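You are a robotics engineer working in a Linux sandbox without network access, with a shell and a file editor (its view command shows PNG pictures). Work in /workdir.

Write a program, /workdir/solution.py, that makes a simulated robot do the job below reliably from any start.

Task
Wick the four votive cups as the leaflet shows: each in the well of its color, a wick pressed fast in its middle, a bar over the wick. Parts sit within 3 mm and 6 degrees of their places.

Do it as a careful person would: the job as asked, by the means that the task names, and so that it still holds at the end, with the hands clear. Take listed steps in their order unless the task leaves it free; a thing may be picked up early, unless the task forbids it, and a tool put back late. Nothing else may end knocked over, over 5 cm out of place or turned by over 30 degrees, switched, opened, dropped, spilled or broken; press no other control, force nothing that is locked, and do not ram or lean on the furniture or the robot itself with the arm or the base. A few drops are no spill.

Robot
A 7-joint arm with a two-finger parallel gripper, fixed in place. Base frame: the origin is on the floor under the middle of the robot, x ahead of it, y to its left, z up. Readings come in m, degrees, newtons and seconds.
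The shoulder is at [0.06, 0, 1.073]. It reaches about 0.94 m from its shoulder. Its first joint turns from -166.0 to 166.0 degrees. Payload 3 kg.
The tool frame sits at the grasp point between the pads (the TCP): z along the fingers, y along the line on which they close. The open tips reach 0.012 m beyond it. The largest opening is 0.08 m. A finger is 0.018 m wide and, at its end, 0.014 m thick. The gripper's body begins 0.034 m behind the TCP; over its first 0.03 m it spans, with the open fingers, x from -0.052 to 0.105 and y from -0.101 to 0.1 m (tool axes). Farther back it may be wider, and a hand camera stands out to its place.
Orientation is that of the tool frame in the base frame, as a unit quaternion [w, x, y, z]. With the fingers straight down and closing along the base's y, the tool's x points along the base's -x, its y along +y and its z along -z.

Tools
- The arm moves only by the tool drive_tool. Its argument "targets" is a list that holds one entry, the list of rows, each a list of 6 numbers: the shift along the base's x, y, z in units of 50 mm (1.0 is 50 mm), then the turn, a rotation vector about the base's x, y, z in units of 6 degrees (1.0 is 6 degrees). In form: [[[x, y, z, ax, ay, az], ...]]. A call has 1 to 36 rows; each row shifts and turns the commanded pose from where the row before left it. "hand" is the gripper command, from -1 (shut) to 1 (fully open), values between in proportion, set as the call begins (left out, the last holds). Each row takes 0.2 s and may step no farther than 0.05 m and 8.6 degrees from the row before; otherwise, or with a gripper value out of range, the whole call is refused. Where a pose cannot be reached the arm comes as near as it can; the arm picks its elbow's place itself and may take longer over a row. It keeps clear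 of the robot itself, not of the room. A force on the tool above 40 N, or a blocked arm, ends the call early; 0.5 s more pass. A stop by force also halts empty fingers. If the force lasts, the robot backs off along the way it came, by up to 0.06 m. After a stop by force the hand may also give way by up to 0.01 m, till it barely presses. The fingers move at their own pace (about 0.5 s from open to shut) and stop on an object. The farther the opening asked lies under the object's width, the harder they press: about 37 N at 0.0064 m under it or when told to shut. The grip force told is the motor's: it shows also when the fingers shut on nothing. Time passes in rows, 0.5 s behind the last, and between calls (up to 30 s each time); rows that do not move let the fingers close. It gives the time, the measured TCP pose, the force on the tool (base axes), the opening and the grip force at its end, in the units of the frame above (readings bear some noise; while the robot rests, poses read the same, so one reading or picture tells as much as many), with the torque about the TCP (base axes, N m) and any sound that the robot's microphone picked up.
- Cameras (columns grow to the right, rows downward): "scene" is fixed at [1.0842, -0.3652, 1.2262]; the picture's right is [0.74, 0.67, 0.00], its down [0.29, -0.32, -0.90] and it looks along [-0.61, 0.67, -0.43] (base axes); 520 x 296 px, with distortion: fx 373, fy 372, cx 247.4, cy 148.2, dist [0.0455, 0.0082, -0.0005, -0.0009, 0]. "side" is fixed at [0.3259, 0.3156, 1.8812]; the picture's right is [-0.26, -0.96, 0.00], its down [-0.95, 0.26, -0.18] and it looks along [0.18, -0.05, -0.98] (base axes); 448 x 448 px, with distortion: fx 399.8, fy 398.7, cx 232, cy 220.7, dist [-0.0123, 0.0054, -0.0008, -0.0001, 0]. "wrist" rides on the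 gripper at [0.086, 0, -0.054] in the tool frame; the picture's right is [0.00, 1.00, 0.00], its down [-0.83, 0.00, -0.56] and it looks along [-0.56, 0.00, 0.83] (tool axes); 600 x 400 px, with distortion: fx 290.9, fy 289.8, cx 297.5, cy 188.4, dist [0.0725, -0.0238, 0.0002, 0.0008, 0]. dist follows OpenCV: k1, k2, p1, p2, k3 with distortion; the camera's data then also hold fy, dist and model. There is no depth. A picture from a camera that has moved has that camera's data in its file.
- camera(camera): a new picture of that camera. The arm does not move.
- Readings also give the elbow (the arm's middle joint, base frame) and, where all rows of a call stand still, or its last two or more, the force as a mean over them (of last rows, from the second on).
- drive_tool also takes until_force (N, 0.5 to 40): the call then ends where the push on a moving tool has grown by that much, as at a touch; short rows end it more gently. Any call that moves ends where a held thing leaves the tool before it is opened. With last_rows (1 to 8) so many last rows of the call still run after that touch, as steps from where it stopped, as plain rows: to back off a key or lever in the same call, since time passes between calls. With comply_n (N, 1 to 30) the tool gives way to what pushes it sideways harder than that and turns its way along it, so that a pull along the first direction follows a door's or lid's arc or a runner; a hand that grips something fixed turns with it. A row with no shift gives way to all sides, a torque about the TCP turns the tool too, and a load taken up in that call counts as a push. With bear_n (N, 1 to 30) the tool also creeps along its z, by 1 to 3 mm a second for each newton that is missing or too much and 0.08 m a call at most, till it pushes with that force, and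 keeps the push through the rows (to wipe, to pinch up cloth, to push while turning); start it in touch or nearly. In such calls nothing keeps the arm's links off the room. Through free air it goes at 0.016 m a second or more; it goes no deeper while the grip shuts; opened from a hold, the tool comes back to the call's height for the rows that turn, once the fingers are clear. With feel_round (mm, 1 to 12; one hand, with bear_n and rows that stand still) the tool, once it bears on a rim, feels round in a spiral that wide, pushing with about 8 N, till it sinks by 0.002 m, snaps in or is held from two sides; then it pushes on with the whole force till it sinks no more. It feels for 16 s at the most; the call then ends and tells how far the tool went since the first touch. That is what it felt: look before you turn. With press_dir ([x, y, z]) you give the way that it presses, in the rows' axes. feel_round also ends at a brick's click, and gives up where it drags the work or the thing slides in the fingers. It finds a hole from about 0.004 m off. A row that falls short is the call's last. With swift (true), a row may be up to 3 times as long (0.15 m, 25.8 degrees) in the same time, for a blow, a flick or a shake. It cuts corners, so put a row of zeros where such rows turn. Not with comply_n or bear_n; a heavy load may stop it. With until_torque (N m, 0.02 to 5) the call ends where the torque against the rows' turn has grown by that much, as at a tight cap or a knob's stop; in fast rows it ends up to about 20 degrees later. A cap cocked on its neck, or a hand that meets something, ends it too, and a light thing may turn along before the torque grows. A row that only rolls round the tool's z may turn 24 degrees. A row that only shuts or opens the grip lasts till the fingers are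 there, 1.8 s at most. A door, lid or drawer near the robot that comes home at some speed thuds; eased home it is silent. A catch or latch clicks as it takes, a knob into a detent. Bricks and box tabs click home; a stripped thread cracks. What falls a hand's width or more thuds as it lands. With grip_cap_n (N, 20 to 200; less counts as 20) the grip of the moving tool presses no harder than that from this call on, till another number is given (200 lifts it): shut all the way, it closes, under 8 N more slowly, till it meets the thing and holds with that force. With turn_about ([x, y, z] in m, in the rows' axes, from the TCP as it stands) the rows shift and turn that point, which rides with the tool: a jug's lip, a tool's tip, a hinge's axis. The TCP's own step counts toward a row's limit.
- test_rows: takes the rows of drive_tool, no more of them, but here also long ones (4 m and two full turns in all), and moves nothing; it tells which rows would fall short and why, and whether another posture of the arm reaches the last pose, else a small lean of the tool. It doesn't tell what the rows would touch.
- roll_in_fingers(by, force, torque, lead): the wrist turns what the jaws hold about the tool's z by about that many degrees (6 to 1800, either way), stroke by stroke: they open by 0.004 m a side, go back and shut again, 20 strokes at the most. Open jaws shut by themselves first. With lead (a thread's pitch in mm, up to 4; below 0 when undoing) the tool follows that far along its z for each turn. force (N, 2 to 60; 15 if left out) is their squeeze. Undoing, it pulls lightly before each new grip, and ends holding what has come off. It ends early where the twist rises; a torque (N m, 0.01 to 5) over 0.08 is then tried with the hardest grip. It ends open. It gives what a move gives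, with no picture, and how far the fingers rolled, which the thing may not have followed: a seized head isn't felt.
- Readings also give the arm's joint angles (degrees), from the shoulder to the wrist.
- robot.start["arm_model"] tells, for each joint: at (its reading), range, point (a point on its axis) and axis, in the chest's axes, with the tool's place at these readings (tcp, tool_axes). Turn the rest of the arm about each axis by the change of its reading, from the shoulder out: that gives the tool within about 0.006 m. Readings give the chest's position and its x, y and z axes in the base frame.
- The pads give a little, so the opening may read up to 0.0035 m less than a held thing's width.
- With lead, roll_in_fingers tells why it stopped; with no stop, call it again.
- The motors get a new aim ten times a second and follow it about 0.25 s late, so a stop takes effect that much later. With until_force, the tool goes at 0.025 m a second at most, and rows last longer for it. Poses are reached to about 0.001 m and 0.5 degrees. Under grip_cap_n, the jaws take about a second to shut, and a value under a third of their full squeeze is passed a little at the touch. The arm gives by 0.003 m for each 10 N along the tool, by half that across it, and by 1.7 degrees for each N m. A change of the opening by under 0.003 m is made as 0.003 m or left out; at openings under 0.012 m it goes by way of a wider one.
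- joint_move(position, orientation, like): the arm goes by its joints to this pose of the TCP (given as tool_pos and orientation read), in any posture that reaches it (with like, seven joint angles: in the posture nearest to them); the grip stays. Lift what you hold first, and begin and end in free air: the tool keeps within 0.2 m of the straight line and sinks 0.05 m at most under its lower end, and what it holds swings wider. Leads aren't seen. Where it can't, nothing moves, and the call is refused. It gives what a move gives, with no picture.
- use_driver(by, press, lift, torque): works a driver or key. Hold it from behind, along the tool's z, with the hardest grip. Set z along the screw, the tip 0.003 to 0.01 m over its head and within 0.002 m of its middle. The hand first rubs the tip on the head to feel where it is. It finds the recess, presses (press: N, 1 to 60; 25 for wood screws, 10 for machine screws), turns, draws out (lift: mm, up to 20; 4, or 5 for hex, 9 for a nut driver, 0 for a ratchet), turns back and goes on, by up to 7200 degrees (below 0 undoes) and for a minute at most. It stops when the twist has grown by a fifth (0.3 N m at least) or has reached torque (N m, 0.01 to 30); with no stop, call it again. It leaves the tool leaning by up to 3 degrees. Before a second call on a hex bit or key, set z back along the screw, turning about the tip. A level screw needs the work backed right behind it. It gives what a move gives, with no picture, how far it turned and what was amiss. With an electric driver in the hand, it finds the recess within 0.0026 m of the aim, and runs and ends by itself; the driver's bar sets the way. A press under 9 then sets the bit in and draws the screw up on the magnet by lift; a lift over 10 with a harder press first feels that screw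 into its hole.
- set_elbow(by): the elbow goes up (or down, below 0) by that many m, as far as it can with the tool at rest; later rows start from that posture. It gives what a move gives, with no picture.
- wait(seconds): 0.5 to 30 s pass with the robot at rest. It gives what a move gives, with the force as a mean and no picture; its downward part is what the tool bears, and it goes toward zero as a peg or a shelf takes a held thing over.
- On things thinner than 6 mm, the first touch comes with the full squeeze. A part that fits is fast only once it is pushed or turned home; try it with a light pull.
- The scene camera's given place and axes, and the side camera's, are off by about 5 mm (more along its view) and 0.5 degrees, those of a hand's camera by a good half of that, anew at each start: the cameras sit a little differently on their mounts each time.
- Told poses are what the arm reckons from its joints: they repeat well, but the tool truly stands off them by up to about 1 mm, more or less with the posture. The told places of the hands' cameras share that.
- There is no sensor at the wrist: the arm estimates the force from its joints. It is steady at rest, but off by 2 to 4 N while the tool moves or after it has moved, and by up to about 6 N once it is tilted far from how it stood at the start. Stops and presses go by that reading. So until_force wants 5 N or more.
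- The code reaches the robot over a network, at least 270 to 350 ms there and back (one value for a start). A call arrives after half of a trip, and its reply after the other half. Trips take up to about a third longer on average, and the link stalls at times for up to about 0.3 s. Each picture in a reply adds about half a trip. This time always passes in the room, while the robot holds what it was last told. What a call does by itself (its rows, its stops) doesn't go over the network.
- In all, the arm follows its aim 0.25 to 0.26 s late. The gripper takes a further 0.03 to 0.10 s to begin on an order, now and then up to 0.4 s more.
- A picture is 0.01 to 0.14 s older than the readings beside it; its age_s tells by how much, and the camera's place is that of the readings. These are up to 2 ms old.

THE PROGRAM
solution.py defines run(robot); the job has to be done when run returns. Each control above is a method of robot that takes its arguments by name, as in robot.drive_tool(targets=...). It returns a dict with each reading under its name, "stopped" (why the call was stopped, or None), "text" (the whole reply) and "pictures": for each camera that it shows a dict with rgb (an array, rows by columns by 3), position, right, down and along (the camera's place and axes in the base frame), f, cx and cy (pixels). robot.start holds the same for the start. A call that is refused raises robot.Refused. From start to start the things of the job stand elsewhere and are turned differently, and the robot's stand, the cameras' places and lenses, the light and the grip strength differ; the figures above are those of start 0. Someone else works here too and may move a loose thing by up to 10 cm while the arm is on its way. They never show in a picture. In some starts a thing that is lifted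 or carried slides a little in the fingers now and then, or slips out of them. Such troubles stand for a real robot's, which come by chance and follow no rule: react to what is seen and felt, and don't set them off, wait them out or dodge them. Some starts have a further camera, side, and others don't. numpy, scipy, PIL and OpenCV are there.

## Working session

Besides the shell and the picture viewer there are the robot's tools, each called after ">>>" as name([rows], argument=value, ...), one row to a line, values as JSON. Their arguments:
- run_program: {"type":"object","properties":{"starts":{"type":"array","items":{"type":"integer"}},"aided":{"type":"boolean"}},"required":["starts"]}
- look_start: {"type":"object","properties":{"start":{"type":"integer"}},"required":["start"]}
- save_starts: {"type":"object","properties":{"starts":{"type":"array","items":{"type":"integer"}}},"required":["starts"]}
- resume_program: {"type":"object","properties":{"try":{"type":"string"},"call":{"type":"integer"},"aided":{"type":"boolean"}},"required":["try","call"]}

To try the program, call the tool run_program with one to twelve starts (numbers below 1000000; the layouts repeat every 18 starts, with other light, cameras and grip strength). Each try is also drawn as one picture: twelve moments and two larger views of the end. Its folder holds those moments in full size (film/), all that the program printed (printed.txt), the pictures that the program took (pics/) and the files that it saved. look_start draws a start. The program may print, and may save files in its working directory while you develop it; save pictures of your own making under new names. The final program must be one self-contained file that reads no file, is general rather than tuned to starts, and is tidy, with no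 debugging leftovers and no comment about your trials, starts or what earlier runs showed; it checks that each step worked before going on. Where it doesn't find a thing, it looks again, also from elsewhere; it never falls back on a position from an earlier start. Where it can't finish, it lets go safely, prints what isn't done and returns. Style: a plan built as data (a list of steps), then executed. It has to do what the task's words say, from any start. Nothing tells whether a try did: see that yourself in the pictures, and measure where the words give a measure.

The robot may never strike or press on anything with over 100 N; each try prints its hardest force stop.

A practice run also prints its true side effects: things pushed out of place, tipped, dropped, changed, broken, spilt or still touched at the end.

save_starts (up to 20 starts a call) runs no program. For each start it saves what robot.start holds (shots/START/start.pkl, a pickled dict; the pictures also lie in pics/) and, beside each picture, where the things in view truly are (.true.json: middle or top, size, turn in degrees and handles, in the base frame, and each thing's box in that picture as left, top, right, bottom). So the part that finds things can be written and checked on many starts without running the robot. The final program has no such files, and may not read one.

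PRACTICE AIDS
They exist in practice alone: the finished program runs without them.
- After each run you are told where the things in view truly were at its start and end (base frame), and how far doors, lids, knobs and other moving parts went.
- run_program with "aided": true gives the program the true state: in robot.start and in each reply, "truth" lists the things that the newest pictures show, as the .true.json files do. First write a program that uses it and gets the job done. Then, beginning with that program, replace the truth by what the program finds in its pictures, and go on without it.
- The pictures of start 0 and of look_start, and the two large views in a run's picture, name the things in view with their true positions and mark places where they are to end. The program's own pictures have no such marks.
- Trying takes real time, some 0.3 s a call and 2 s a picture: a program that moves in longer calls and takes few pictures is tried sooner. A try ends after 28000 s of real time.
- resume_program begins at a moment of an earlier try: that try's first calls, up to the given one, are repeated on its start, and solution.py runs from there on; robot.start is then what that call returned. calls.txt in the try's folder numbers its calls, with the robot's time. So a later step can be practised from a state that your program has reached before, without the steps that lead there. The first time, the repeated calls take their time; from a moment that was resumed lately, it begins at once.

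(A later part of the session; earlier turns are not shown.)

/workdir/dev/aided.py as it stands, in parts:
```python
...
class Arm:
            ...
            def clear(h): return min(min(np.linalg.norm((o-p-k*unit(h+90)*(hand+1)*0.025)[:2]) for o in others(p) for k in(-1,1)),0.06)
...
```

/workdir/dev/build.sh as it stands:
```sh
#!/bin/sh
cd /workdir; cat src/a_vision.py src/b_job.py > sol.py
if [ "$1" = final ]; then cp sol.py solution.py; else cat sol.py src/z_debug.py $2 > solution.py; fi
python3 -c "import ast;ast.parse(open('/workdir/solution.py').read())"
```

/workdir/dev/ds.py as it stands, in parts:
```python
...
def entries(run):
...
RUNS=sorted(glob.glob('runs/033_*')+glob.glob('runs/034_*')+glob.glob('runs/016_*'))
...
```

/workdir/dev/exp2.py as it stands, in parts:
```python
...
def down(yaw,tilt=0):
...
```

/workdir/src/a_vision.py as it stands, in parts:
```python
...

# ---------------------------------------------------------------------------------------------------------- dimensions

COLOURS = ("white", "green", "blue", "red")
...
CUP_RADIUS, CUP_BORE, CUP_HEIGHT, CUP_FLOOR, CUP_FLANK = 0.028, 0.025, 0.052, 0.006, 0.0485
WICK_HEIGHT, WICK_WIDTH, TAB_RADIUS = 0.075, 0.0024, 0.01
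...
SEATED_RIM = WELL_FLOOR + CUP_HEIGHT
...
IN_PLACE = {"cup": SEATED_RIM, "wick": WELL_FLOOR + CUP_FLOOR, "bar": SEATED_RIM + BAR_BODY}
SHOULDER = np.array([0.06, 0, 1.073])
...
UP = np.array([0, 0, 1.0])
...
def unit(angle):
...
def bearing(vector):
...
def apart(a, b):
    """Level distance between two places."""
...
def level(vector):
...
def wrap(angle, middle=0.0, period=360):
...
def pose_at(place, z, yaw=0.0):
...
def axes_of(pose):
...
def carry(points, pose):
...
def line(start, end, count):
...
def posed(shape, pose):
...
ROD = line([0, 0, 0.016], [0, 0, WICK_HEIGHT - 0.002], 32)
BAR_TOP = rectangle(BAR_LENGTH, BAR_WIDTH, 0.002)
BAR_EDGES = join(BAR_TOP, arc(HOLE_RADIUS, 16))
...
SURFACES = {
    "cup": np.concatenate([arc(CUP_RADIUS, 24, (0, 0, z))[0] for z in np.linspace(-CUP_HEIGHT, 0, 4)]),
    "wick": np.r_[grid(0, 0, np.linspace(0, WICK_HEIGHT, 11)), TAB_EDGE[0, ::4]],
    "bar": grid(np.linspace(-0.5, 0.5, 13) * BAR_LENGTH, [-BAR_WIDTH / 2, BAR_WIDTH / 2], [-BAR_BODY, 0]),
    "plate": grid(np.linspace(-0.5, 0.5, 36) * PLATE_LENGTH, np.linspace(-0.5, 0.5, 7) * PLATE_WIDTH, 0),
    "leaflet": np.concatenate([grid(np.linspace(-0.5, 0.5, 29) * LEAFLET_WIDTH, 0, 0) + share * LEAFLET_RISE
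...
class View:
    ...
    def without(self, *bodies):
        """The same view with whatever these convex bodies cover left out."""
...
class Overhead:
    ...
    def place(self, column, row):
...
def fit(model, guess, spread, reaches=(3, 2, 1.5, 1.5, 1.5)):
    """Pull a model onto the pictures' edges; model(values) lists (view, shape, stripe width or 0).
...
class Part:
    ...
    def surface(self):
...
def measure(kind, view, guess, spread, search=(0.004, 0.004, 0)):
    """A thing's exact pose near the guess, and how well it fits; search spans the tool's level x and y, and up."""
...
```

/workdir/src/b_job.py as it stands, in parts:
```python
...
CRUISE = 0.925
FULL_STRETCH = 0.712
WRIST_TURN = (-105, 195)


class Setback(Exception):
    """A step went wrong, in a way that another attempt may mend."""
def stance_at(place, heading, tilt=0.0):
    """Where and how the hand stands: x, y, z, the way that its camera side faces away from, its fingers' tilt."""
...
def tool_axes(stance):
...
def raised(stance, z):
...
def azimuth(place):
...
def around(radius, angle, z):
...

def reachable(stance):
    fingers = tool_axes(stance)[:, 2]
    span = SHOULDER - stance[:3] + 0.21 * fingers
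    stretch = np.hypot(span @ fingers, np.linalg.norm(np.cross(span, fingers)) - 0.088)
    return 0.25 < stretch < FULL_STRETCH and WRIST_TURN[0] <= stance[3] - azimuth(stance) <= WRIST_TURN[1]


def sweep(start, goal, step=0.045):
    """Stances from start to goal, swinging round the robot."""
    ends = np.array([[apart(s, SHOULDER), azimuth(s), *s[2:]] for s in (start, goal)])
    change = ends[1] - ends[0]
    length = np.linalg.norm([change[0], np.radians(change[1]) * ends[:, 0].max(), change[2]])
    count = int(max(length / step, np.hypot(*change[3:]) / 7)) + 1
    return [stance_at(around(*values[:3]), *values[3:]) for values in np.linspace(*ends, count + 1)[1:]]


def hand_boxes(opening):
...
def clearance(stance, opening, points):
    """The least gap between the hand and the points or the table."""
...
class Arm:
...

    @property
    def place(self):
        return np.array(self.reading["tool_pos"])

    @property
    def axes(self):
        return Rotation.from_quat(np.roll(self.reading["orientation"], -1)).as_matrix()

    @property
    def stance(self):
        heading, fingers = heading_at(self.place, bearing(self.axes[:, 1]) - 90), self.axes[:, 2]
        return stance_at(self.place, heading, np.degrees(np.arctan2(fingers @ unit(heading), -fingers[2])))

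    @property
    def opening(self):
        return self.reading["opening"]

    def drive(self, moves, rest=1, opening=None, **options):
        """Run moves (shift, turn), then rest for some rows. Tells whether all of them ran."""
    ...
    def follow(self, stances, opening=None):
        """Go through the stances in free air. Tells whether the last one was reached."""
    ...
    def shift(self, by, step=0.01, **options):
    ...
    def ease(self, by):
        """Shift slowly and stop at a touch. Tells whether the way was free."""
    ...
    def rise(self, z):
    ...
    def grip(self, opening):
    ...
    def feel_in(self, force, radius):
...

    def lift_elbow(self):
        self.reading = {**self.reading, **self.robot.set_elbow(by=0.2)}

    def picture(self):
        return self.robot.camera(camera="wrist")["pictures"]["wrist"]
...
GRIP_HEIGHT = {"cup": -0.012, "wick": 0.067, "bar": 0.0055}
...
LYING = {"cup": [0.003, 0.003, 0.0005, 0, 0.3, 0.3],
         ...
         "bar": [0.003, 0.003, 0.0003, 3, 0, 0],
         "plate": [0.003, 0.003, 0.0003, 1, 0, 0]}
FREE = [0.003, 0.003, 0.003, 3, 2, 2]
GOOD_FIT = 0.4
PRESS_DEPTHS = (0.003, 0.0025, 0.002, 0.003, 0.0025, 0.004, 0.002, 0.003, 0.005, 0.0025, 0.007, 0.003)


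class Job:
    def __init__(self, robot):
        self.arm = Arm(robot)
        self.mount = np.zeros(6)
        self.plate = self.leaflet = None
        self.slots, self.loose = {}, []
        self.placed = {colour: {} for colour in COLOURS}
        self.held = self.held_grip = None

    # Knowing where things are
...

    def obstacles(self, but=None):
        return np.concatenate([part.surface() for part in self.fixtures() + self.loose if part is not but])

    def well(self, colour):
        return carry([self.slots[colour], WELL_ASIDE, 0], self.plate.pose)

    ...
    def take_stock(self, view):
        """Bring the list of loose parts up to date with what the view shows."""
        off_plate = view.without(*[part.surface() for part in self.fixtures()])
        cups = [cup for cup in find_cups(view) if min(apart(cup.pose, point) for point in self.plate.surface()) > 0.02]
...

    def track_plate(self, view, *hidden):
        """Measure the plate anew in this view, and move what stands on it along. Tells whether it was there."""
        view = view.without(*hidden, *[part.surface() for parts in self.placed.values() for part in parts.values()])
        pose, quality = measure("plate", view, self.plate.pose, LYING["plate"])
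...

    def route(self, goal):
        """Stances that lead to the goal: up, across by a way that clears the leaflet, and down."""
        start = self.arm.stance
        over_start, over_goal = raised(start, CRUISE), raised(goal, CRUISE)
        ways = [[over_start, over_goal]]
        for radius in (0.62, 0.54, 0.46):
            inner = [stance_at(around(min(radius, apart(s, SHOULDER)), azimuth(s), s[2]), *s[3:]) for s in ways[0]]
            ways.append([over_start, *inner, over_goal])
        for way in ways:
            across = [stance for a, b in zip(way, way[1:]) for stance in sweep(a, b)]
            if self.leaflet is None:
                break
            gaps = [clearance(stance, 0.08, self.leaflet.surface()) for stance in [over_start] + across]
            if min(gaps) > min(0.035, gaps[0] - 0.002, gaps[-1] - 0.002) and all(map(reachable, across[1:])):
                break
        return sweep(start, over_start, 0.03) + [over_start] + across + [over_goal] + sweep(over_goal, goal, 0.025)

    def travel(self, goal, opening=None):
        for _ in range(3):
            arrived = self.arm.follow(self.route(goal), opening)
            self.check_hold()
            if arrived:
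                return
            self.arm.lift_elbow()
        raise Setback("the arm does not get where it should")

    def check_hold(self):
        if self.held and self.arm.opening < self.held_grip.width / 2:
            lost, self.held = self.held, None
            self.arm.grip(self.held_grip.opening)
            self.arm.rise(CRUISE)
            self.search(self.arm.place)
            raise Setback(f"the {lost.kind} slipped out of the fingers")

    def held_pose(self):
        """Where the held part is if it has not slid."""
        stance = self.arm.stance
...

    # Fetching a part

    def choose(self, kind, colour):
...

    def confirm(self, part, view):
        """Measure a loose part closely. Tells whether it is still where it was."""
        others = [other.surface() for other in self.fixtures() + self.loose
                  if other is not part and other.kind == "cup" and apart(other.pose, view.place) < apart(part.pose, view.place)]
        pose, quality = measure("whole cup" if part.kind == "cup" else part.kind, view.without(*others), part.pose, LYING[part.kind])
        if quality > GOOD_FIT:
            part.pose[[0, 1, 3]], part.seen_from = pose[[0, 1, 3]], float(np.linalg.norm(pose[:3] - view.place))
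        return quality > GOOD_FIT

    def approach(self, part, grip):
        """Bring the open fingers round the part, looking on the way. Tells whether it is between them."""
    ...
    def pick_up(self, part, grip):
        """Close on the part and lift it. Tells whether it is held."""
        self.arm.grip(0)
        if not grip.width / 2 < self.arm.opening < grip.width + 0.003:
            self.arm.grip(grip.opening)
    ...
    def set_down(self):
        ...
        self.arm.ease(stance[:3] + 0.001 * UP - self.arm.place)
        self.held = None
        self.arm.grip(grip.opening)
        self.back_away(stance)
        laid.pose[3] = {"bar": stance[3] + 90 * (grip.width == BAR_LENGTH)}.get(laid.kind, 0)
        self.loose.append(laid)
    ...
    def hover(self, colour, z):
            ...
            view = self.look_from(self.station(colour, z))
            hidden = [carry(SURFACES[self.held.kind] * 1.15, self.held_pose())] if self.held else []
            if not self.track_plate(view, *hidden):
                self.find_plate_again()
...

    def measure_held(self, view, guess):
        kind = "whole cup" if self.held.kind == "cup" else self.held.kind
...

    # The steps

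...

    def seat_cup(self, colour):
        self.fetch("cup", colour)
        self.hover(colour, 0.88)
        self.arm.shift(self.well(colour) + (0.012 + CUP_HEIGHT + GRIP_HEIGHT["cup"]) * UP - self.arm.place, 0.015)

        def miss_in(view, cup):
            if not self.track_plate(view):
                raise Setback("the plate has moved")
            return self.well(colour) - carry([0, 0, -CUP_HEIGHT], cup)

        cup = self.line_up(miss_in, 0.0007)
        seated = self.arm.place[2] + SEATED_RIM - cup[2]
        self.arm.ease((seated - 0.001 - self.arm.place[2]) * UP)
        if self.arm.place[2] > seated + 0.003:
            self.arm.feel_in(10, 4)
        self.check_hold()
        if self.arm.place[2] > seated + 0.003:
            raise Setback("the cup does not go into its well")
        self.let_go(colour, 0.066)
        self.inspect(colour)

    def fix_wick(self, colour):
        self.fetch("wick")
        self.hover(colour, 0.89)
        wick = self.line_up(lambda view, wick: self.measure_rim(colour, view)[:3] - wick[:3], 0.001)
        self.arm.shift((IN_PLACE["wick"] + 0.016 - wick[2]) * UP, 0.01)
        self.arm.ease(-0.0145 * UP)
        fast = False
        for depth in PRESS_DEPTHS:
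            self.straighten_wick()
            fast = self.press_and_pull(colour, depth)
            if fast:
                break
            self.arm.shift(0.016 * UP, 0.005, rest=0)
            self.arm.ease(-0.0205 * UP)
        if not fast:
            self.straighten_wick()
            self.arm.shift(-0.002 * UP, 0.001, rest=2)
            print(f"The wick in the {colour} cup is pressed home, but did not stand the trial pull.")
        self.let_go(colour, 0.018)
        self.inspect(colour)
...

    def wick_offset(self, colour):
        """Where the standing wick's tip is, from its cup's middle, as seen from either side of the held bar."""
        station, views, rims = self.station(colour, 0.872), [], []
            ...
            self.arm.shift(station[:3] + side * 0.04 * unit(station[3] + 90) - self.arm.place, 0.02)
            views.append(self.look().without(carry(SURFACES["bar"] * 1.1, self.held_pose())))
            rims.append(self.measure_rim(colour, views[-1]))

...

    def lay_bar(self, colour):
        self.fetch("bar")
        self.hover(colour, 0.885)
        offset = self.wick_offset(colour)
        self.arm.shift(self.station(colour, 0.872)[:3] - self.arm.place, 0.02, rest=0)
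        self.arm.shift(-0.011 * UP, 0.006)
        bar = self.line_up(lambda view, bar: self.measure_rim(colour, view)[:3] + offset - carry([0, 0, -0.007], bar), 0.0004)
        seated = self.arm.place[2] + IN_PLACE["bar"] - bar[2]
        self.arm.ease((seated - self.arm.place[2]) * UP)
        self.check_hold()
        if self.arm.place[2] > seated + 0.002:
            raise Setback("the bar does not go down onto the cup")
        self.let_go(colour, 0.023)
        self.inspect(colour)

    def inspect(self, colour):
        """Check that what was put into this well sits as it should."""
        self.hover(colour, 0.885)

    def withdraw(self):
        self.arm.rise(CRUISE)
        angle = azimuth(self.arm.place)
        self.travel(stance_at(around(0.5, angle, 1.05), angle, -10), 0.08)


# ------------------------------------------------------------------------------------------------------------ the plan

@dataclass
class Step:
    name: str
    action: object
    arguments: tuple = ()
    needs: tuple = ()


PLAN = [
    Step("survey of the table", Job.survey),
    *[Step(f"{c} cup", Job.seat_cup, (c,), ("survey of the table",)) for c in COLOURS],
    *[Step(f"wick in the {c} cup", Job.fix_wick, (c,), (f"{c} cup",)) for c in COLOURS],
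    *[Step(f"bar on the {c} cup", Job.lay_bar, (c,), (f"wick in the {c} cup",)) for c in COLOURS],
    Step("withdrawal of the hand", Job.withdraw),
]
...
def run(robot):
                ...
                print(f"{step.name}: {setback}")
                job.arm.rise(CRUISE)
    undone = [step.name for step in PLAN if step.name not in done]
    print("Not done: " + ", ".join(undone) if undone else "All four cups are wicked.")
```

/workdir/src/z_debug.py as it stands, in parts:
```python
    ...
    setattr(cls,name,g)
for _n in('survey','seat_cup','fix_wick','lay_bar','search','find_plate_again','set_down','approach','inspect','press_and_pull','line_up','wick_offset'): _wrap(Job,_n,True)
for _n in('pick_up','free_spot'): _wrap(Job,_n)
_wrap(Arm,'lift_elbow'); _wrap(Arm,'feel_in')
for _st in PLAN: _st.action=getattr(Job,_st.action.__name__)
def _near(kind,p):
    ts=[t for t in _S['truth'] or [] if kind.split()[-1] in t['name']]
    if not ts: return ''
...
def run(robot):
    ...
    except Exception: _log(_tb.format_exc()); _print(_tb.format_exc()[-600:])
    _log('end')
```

View /workdir/dev/a.png

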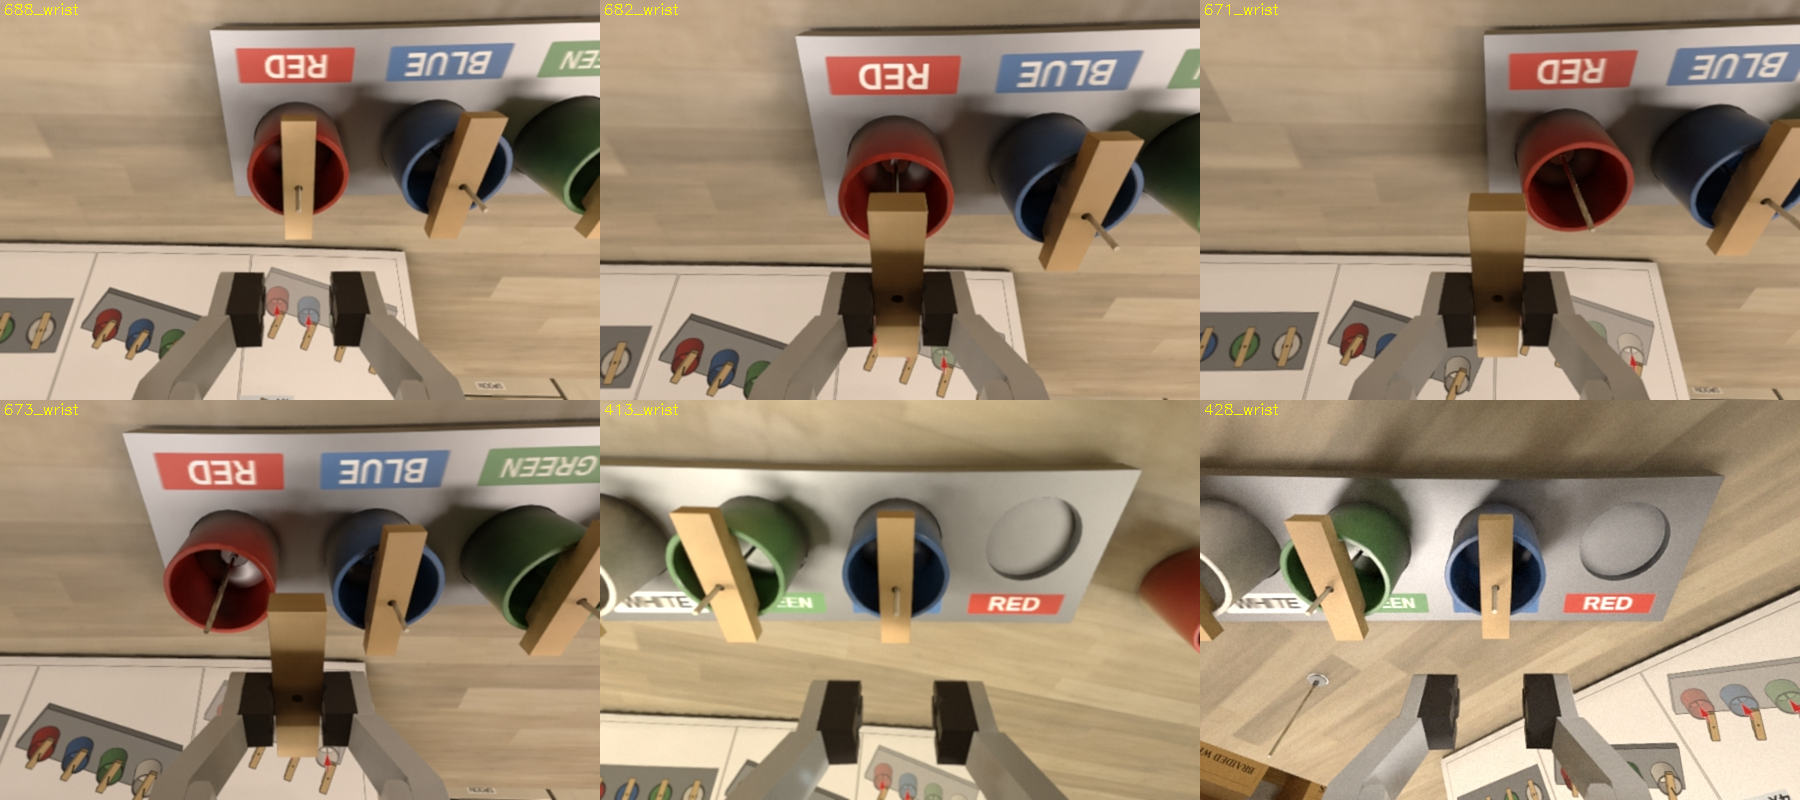

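```bash
cd /workdir && python3 - <<'E'
s=open('src/b_job.py').read()
def rep(a,b):
    global s
    assert s.count(a)==1,(s.count(a),a)
    s=s.replace(a,b)
def between(a,b,new):
    global s
    i=s.index(a); j=s.index(b,i); s=s[:i]+new+s[j:]

between("def reachable(","def sweep(",'''def reachable(stance):
    """Whether the arm gets there with its elbow up and its wrist bent the usual way."""
    fingers = tool_axes(stance)[:, 2]
    root = stance[:3] - 0.21 * fingers - SHOULDER
    outward = root - (root @ fingers) * fingers
    wrist = root - 0.088 * outward / np.linalg.norm(outward)
    stretch = np.linalg.norm(wrist)
    if not (0.25 < stretch < FULL_STRETCH and WRIST_TURN[0] <= stance[3] - azimuth(stance) <= WRIST_TURN[1]):
        return False
    at_wrist = np.arccos((stretch ** 2 + FOREARM ** 2 - UPPER_ARM ** 2) / (2 * FOREARM * stretch))
    dip = np.degrees(at_wrist - np.arcsin(wrist[2] / stretch)) + FOREARM_KINK
    ahead, aside = stance[4] * unit(stance[3] - bearing(wrist))[:2]
    return 90 - dip - ahead + 0.4 * abs(aside) > LEAST_BEND


''')
rep("FULL_STRETCH = 0.712\nWRIST_TURN = (-105, 195)\n","UPPER_ARM, FOREARM, FOREARM_KINK, FULL_STRETCH = 0.3266, 0.3928, 12, 0.712\nWRIST_TURN, LEAST_BEND = (-105, 195), 2\n")
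between("    def lift_elbow(","    def picture(",'''    @property
    def contorted(self):
        joints = self.reading["joint angles"]
        return abs(joints[2]) > 30 or abs(joints[4]) > 110

    def regroup(self):
        """Go up and into the plain posture, by the joints."""
        self.rise(1.0)
        angle = float(np.clip(azimuth(self.place), -140, 140))
        stance = stance_at(around(0.5, angle, 1.05), angle)
        orientation = np.roll(Rotation.from_matrix(tool_axes(stance)).as_quat(), 1)
        self.reading = self.robot.joint_move(position=stance[:3].tolist(), orientation=orientation.tolist(),
                                             like=[angle, 0, 0, 120, 0, 60, 0])

''')
rep("""        self.slots, self.loose = {}, []
        self.placed = {colour: {} for colour in COLOURS}
        self.held = self.held_grip = None
""","""        self.slots, self.loose, self.table_marks = {}, [], None
        self.placed, self.pressed = {colour: {} for colour in COLOURS}, set()
        self.held = self.held_grip = None
""")
rep("""    def obstacles(self, but=None):
        return np.concatenate([part.surface() for part in self.fixtures() + self.loose if part is not but])
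""","""    def obstacles(self, but=None):
        \"\"\"Points on all known things but this part and what it rests on.\"\"\"
        return np.concatenate([part.surface() for part in self.fixtures() + self.loose
                               if but is None or part is self.plate or apart(part.pose, but.pose) > 0.01])
""")
between("    def route(","    def held_pose(",'''    def route(self, goal):
        """Stances that lead to the goal: up, across by a way that clears the leaflet, and down."""
        start = self.arm.stance
        ends = over_start, over_goal = raised(start, CRUISE), raised(goal, CRUISE)
        for radius in (None, 0.68, 0.62, 0.54, 0.46):
            inner = [stance_at(around(min(radius, apart(end, SHOULDER)), azimuth(end), end[2]), end[3])
                     for end in ends if radius]
            way = [over_start, *inner, over_goal]
            across = [stance for a, b in zip(way, way[1:]) for stance in sweep(a, b)]
            gaps = [clearance(stance, 0.08, self.leaflet.surface()) if self.leaflet else 1 for stance in [over_start] + across]
            if min(gaps) > min(0.035, gaps[0] - 0.002, gaps[-1] - 0.002) and all(map(reachable, across[1:-1])):
                break
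        return sweep(start, over_start, 0.03) + across + sweep(over_goal, goal, 0.025)

    def travel(self, goal, opening=None):
        if self.arm.contorted and not self.held:
            self.arm.regroup()
        for _ in range(2):
            arrived = self.arm.follow(self.route(goal), opening)
            self.check_hold()
            if arrived:
                return
            self.arm.regroup()
        raise Setback("the arm does not get where it should")

    def check_hold(self):
        """Give up a part that has slipped out; over a well, it is taken to have fallen into it."""
        if self.held and self.arm.opening < self.held_grip.width / 2:
            kind = self.held.kind
            for colour in COLOURS:
                if self.held and kind not in self.placed[colour] and apart(self.well(colour), self.arm.place) < 0.008:
                    self.let_go(colour)
            self.held = None
            raise Setback(f"the {kind} slipped out of the fingers")

''')
between("    def confirm(","    def approach(",'''    def confirm(self, part, view):
        """Measure a loose part closely. Tells whether it is still where it was."""
        in_front = [other.surface() for other in self.fixtures() + self.loose
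                    if other.kind == "cup" and apart(other.pose, view.place) < apart(part.pose, view.place) - 0.01]
        pose, quality = measure(part.kind, view.without(*in_front), part.pose, LYING[part.kind])
        if quality > GOOD_FIT:
            part.pose[[0, 1, 3]], part.seen_from = pose[[0, 1, 3]], float(np.linalg.norm(pose[:3] - view.place))
        return quality > GOOD_FIT

''')
rep("""        self.arm.grip(0)
        if not grip.width / 2""","""        self.arm.grip(0)
        if not grip.width / 2""")
rep("""        self.held = None
        self.arm.grip(grip.opening)
        self.back_away(stance)
""","""        self.held = None
        self.arm.grip(grip.opening)
        self.back_away(stance)
""")
between("    def measure_held(","    # The steps",'''    def measure_held(self, view):
        """Where the held part truly is; it may have slid or swung in the fingers."""
        kind, spread, search, leans = HELD[self.held.kind]
        pose, quality = max((measure(kind, view, self.held_pose() + [0, 0, 0, 0, 0, lean], spread, search) for lean in leans),
                            key=lambda found: found[1])
        if quality < GOOD_FIT:
            self.arm.rise(CRUISE)
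            self.check_hold()
            kind = self.held.kind
            self.set_down()
            raise Setback(f"the {kind} does not sit right in the fingers")
        return pose

    def measure_rim(self, colour, view, spread=LYING["cup"], search=(0.003, 0.003, 0)):
        pose, quality = measure("rim", view, pose_at(self.well(colour), SEATED_RIM), spread, search)
        if quality < GOOD_FIT:
            raise Setback(f"the {colour} cup does not show in its well")
        return pose

    def line_up(self, miss_in, tolerance):
        """Get the held part upright and over its aim; miss_in(view, held pose) tells what is left to go."""
        for _ in range(5):
            view = self.look()
            pose = self.measure_held(view)
            miss = level(miss_in(view.without(carry(SURFACES[self.held.kind], pose)), pose))
            righting = np.degrees(np.cross(axes_of(pose)[:, 2], UP))
            if self.held.kind != "wick" and np.linalg.norm(righting) > 1.3:
                self.arm.drive([(np.zeros(3), righting)])
                continue
            if np.linalg.norm(miss) > tolerance / 2:
                self.arm.shift(miss, 0.004)
            if np.linalg.norm(miss) < tolerance:
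                break
        return pose

    def let_go(self, colour):
        part, self.held = self.held, None
        self.arm.grip(RELEASE[part.kind])
        part.pose = pose_at(self.well(colour), IN_PLACE[part.kind], self.arm.stance[3] * (part.kind == "bar"))
        self.placed[colour][part.kind] = part

    def stand_clear(self):
        self.arm.shift(0.03 * UP, 0.006, rest=0)

    def check_seat(self, kind, colour):
        """Make sure that a cup or a bar sits as it should; if not, it counts as loose again. Gives the view."""
        if self.held:
            self.set_down()
        part, above = self.placed[colour][kind], list(self.placed[colour].values())
        wanted = pose_at(self.well(colour), IN_PLACE[kind], wrap(self.plate.pose[3] + 90, part.pose[3], 180))
        for z in (0.885, 0.87):
            view = self.hover(colour, z)
            wanted[:2] = self.well(colour)[:2]
            seen = view.without(*[other.surface() for other in above if other.kind == "bar" and other is not part])
            pose, quality = measure(kind, seen, wanted, SEATED[kind], (0.003, 0.003, 0))
            off = np.abs(pose - wanted)
            if quality > GOOD_FIT and np.all(off < [0.0025, 0.0025, 0.003, 5, 3, 3]):
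                return view
        del self.placed[colour][kind]
        pose, quality = measure(kind, seen, wanted + [0, 0, 0.006, 0, 0, 0], FREE, (0.012, 0.012, 0.006))
        if quality > GOOD_FIT:
            part.pose, part.score, part.misses = pose, 1.0, 0
            self.loose.append(part)
        raise Setback(f"the {kind} does not sit in its place")

''')
between("    def seat_cup(","    def wick_offset(",'''    def seat_cup(self, colour):
        def miss_in(view, cup):
            self.track_plate(view)
            return self.well(colour) - carry([0, 0, -CUP_HEIGHT], cup)

        if "cup" not in self.placed[colour]:
            self.fetch("cup", colour)
            self.hover(colour, 0.88)
            self.arm.shift(self.well(colour) + (0.014 + CUP_HEIGHT + GRIP_HEIGHT["cup"]) * UP - self.arm.place, 0.015)
            self.check_hold()
            cup = self.line_up(miss_in, 0.0008)
            seated = self.arm.place[2] + SEATED_RIM - cup[2]
            self.arm.ease((seated - 0.001 - self.arm.place[2]) * UP)
            if self.arm.place[2] > seated + 0.003:
                self.arm.feel_in(10, 4)
            self.check_hold()
            if self.arm.place[2] > seated + 0.003:
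                raise Setback("the cup does not go into its well")
            self.let_go(colour)
            self.stand_clear()
        self.check_seat("cup", colour)

    def fix_wick(self, colour):
        if "wick" in self.placed[colour]:
            if self.held:
                self.set_down()
            self.hover(colour, 0.885)
            self.wick_offset(colour)
            self.travel(self.station(colour, 0.855), RELEASE["wick"])
        else:
            self.fetch("wick")
            self.hover(colour, 0.89)
            wick = self.line_up(lambda view, wick: self.measure_rim(colour, view)[:3] - wick[:3], 0.0012)
            self.arm.shift((IN_PLACE["wick"] + 0.016 - wick[2]) * UP, 0.01)
            self.arm.ease(-0.013 * UP)
            self.let_go(colour)
        if not any(self.press_and_pull(colour, depth) for depth in PRESS_DEPTHS):
            self.press(colour, PRESS_DEPTHS[0])
            print(f"The wick in the {colour} cup is pressed home, but did not stand the trial pull.")
        self.arm.grip(RELEASE["wick"])
        self.stand_clear()
        self.hover(colour, 0.885)
        self.wick_offset(colour)
        self.pressed.add(colour)

    def press(self, colour, depth):
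        """Take the wick that stands between the open fingers and press it down. Gives the rim's height as seen."""
        self.arm.shift(level(self.well(colour)) + (IN_PLACE["wick"] + GRIP_HEIGHT["wick"]) * UP - self.arm.place)
        self.arm.grip(0)
        if self.arm.opening < WICK_WIDTH / 2:
            raise Setback("the wick is not between the fingers")
        rim = self.measure_rim(colour, self.look(), MOVABLE)
        self.arm.shift(-depth * UP, 0.0002, rest=2)
        return rim[2]

    def press_and_pull(self, colour, depth):
        """Tells whether the cup comes along at a light pull after the press. If not, the wick is set in afresh."""
        rim = self.press(colour, depth)
        for lift in (depth + 0.0025, 0.0025):
            self.arm.shift(lift * UP, 0.0005)
            if self.measure_rim(colour, self.look(), MOVABLE, (0.001, 0.001, 0.007))[2] - rim > 0.0013:
                return True
        self.arm.shift(0.017 * UP, 0.005, rest=0)
        self.arm.shift(-0.018 * UP, 0.004)
        self.arm.grip(RELEASE["wick"])
        return False

''')
rep('''        """Where the standing wick's tip is, from its cup's middle, as seen from either side of the held bar."""''',
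    '''        """Where the standing wick's upper end is, from its cup's middle, as seen from either side."""''')
rep('''            views.append(self.look().without(carry(SURFACES["bar"] * 1.1, self.held_pose())))
''','''            views.append(self.look().without(*self.hidden()))
''')
rep('''            hidden = [carry(SURFACES[self.held.kind] * 1.15, self.held_pose())] if self.held else []
            if not self.track_plate(view, *hidden):''','''            if not self.track_plate(view.without(*self.hidden())):''')
rep('''    def track_plate(self, view, *hidden):''','''    def track_plate(self, view):''')
rep('''view.without(*hidden, *[part''','''view.without(*[part''')
rep('''    # Fetching a part
''','''    def hidden(self):
        """The body that blocks the camera's sight, if one is held."""
        return [carry(SURFACES[self.held.kind] * 1.15, self.held_pose())] if self.held else []

    # Fetching a part
''')
between("    def lay_bar(","# ---------------------------------------------------------------------------------------------------------",'''    def lay_bar(self, colour):
        if "bar" not in self.placed[colour]:
            if colour not in self.pressed:
                self.fix_wick(colour)
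            self.fetch("bar")
            self.hover(colour, 0.885)
            offset = self.wick_offset(colour)
            self.arm.shift(self.station(colour, 0.872)[:3] - self.arm.place, 0.02, rest=0)
            self.arm.shift(-0.011 * UP, 0.006)
            self.check_hold()
            bar = self.line_up(lambda view, bar: self.measure_rim(colour, view)[:3] + offset - carry([0, 0, -0.007], bar), 0.0005)
            seated = self.arm.place[2] + IN_PLACE["bar"] - bar[2]
            self.arm.ease((seated - self.arm.place[2]) * UP)
            self.check_hold()
            if self.arm.place[2] > seated + 0.002:
                self.pressed.discard(colour)
                raise Setback("the bar does not go down onto the cup")
            self.let_go(colour)
            self.stand_clear()
        view = self.check_seat("bar", colour)
        if fit(lambda pose: [(view, posed(ROD_END, pose), WICK_WIDTH)], self.placed[colour]["wick"].pose,
               [0.001, 0.001, 0, 0, 0, 0])[1] < GOOD_FIT:
            raise Setback("the wick does not show above the bar")

    def review(self, colour):
        """A last look at a finished cup; a bar that has been moved meanwhile is laid again."""
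        self.lay_bar(colour)
        self.check_seat("cup", colour)

    def withdraw(self):
        if self.held:
            self.set_down()
        self.arm.rise(CRUISE)
        angle = azimuth(self.arm.place)
        self.travel(stance_at(around(0.5, angle, 1.05), angle, -10), 0.08)

    def break_off(self):
        """After a setback: let go of anything that is not being carried, and get clear."""
        if not self.held and self.arm.opening < RELEASE["wick"] / 2:
            self.arm.grip(RELEASE["bar"])
        self.arm.rise(CRUISE)


''')
rep('''FREE = [0.003, 0.003, 0.003, 3, 2, 2]
GOOD_FIT = 0.4
PRESS_DEPTHS = (0.003, 0.0025, 0.002, 0.003, 0.0025, 0.004, 0.002, 0.003, 0.005, 0.0025, 0.007, 0.003)
''','''FREE = [0.003, 0.003, 0.003, 3, 2, 2]
MOVABLE = [0.002, 0.002, 0.003, 0, 1, 1]
SEATED = {"cup": [0.003, 0.003, 0.001, 0, 1, 1], "bar": [0.003, 0.003, 0.001, 3, 1, 1]}
HELD = {"cup": ("held cup", [0.003, 0.003, 0.003, 0, 2, 2], (0.003, 0.001, 0.007), (0,)),
        "wick": ("wick", [0.002, 0.002, 0.005, 0, 1, 1], (0.004, 0.002, 0.012), (0,)),
        "bar": ("bar", FREE, (0.004, 0.001, 0.005), (0, -2.5, 2.5))}
GOOD_FIT = 0.4
RELEASE = {"cup": 0.066, "wick": 0.016, "bar": 0.023}
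PRESS_DEPTHS = (0.002, 0.0025, 0.0015, 0.003) * 7
''')
rep('''    Step("withdrawal of the hand", Job.withdraw),''','''    *[Step(f"last look at the {c} cup", Job.review, (c,), (f"bar on the {c} cup",)) for c in COLOURS[::-1]],
    Step("withdrawal of the hand", Job.withdraw),''')
rep("                job.arm.rise(CRUISE)\n    undone","                job.break_off()\n    undone")
open('src/b_job.py','w').write(s)
s=open('src/a_vision.py').read()
rep("BAR_TOP = rect","ROD_END = line([0, 0, WICK_HEIGHT - 0.016], [0, 0, WICK_HEIGHT - 0.002], 12)\nBAR_TOP = rect")
open('src/a_vision.py','w').write(s)
s=open('src/z_debug.py').read()
rep("'inspect',","'check_seat',"); rep("_wrap(Arm,'lift_elbow')","_wrap(Arm,'regroup')")
rep("kind.split()[-1] in t['name']","kind.split()[-1].replace('rim','cup') in t['name']")
rep("            odd=[","""            if n=='drive_tool':
                _S['aim']=_S.get('aim',np.array(s.start['tool_pos']))+0.05*np.sum(k['targets'][0],0)[:3]; e=np.array(l['tool_pos'])-_S['aim']
                _A.append([_S['n'],*np.round(e*1000,1),*np.round(50*np.sum(k['targets'][0],0)[:3],1),len(k['targets'][0]),int(bool(l['stopped']) or 'short' in l['text']),l['force'][2]])
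            if l.get('stopped') or n=='joint_move' or 'short' in l.get('text',''): _S['aim']=np.array(l['tool_pos'])
            odd=[""")
rep("_L=[]\n","_L=[]; _A=[]\n"); rep("    _log('end')","    _log('end'); _json.dump(np.array(_A).tolist(),open('aim.json','w'))")
open('src/z_debug.py','w').write(s)
E
sh dev/build.sh; python3 - <<'E'
import sys; sys.path.insert(0,'/workdir/dev')
import os; os.chdir('/workdir')
from ds import *
S={}
for r in RUNS:
    for l in entries(r):
        for t in l['truth']:
            if not any(w in t['name'] for w in('votive','bar','plate','leaflet')): S[t['name']]=t
for k,v in S.items(): print(v)
E
```

```text
{'name': 'sealed travel tin', 'centre': [-0.42, 0.54, 0.75], 'size': [0.05, 0.05, 0.021], 'yaw': 0.0, 'tilt': 0, 'foot_top_z': [0.74, 0.761]}
{'name': 'match pack', 'centre': [-0.42, 0.65, 0.748], 'size': [0.056, 0.036, 0.017], 'yaw': 0.0, 'tilt': 0, 'foot_top_z': [0.74, 0.757]}
{'name': 'blue mailer right inner wall', 'centre': [-0.533, 0.55, 0.741], 'handles': [[-0.512, 0.55, 0.741]], 'moves': 'turns', 'axis': [0.0, -1.0, 0.0], 'pivot': [-0.562, 0.55, 0.741], 'now': 0.0, 'shut_open': [90.0, 0.0]}
{'name': 'blue mailer right front ear', 'centre': [-0.604, 0.464, 0.741], 'handles': [[-0.583, 0.467, 0.741]], 'moves': 'turns', 'axis': [0.0, -1.0, 0.0], 'pivot': [-0.63, 0.462, 0.741], 'now': -0.0, 'shut_open': [90.0, 0.0]}
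{'name': 'blue mailer right wall top', 'centre': [-0.465, 0.5, 0.741], 'moves': 'turns', 'axis': [0.0, -1.0, 0.0], 'pivot': [-0.468, 0.5, 0.741], 'now': 0.0, 'shut_open': [90.0, 0.0]}
```

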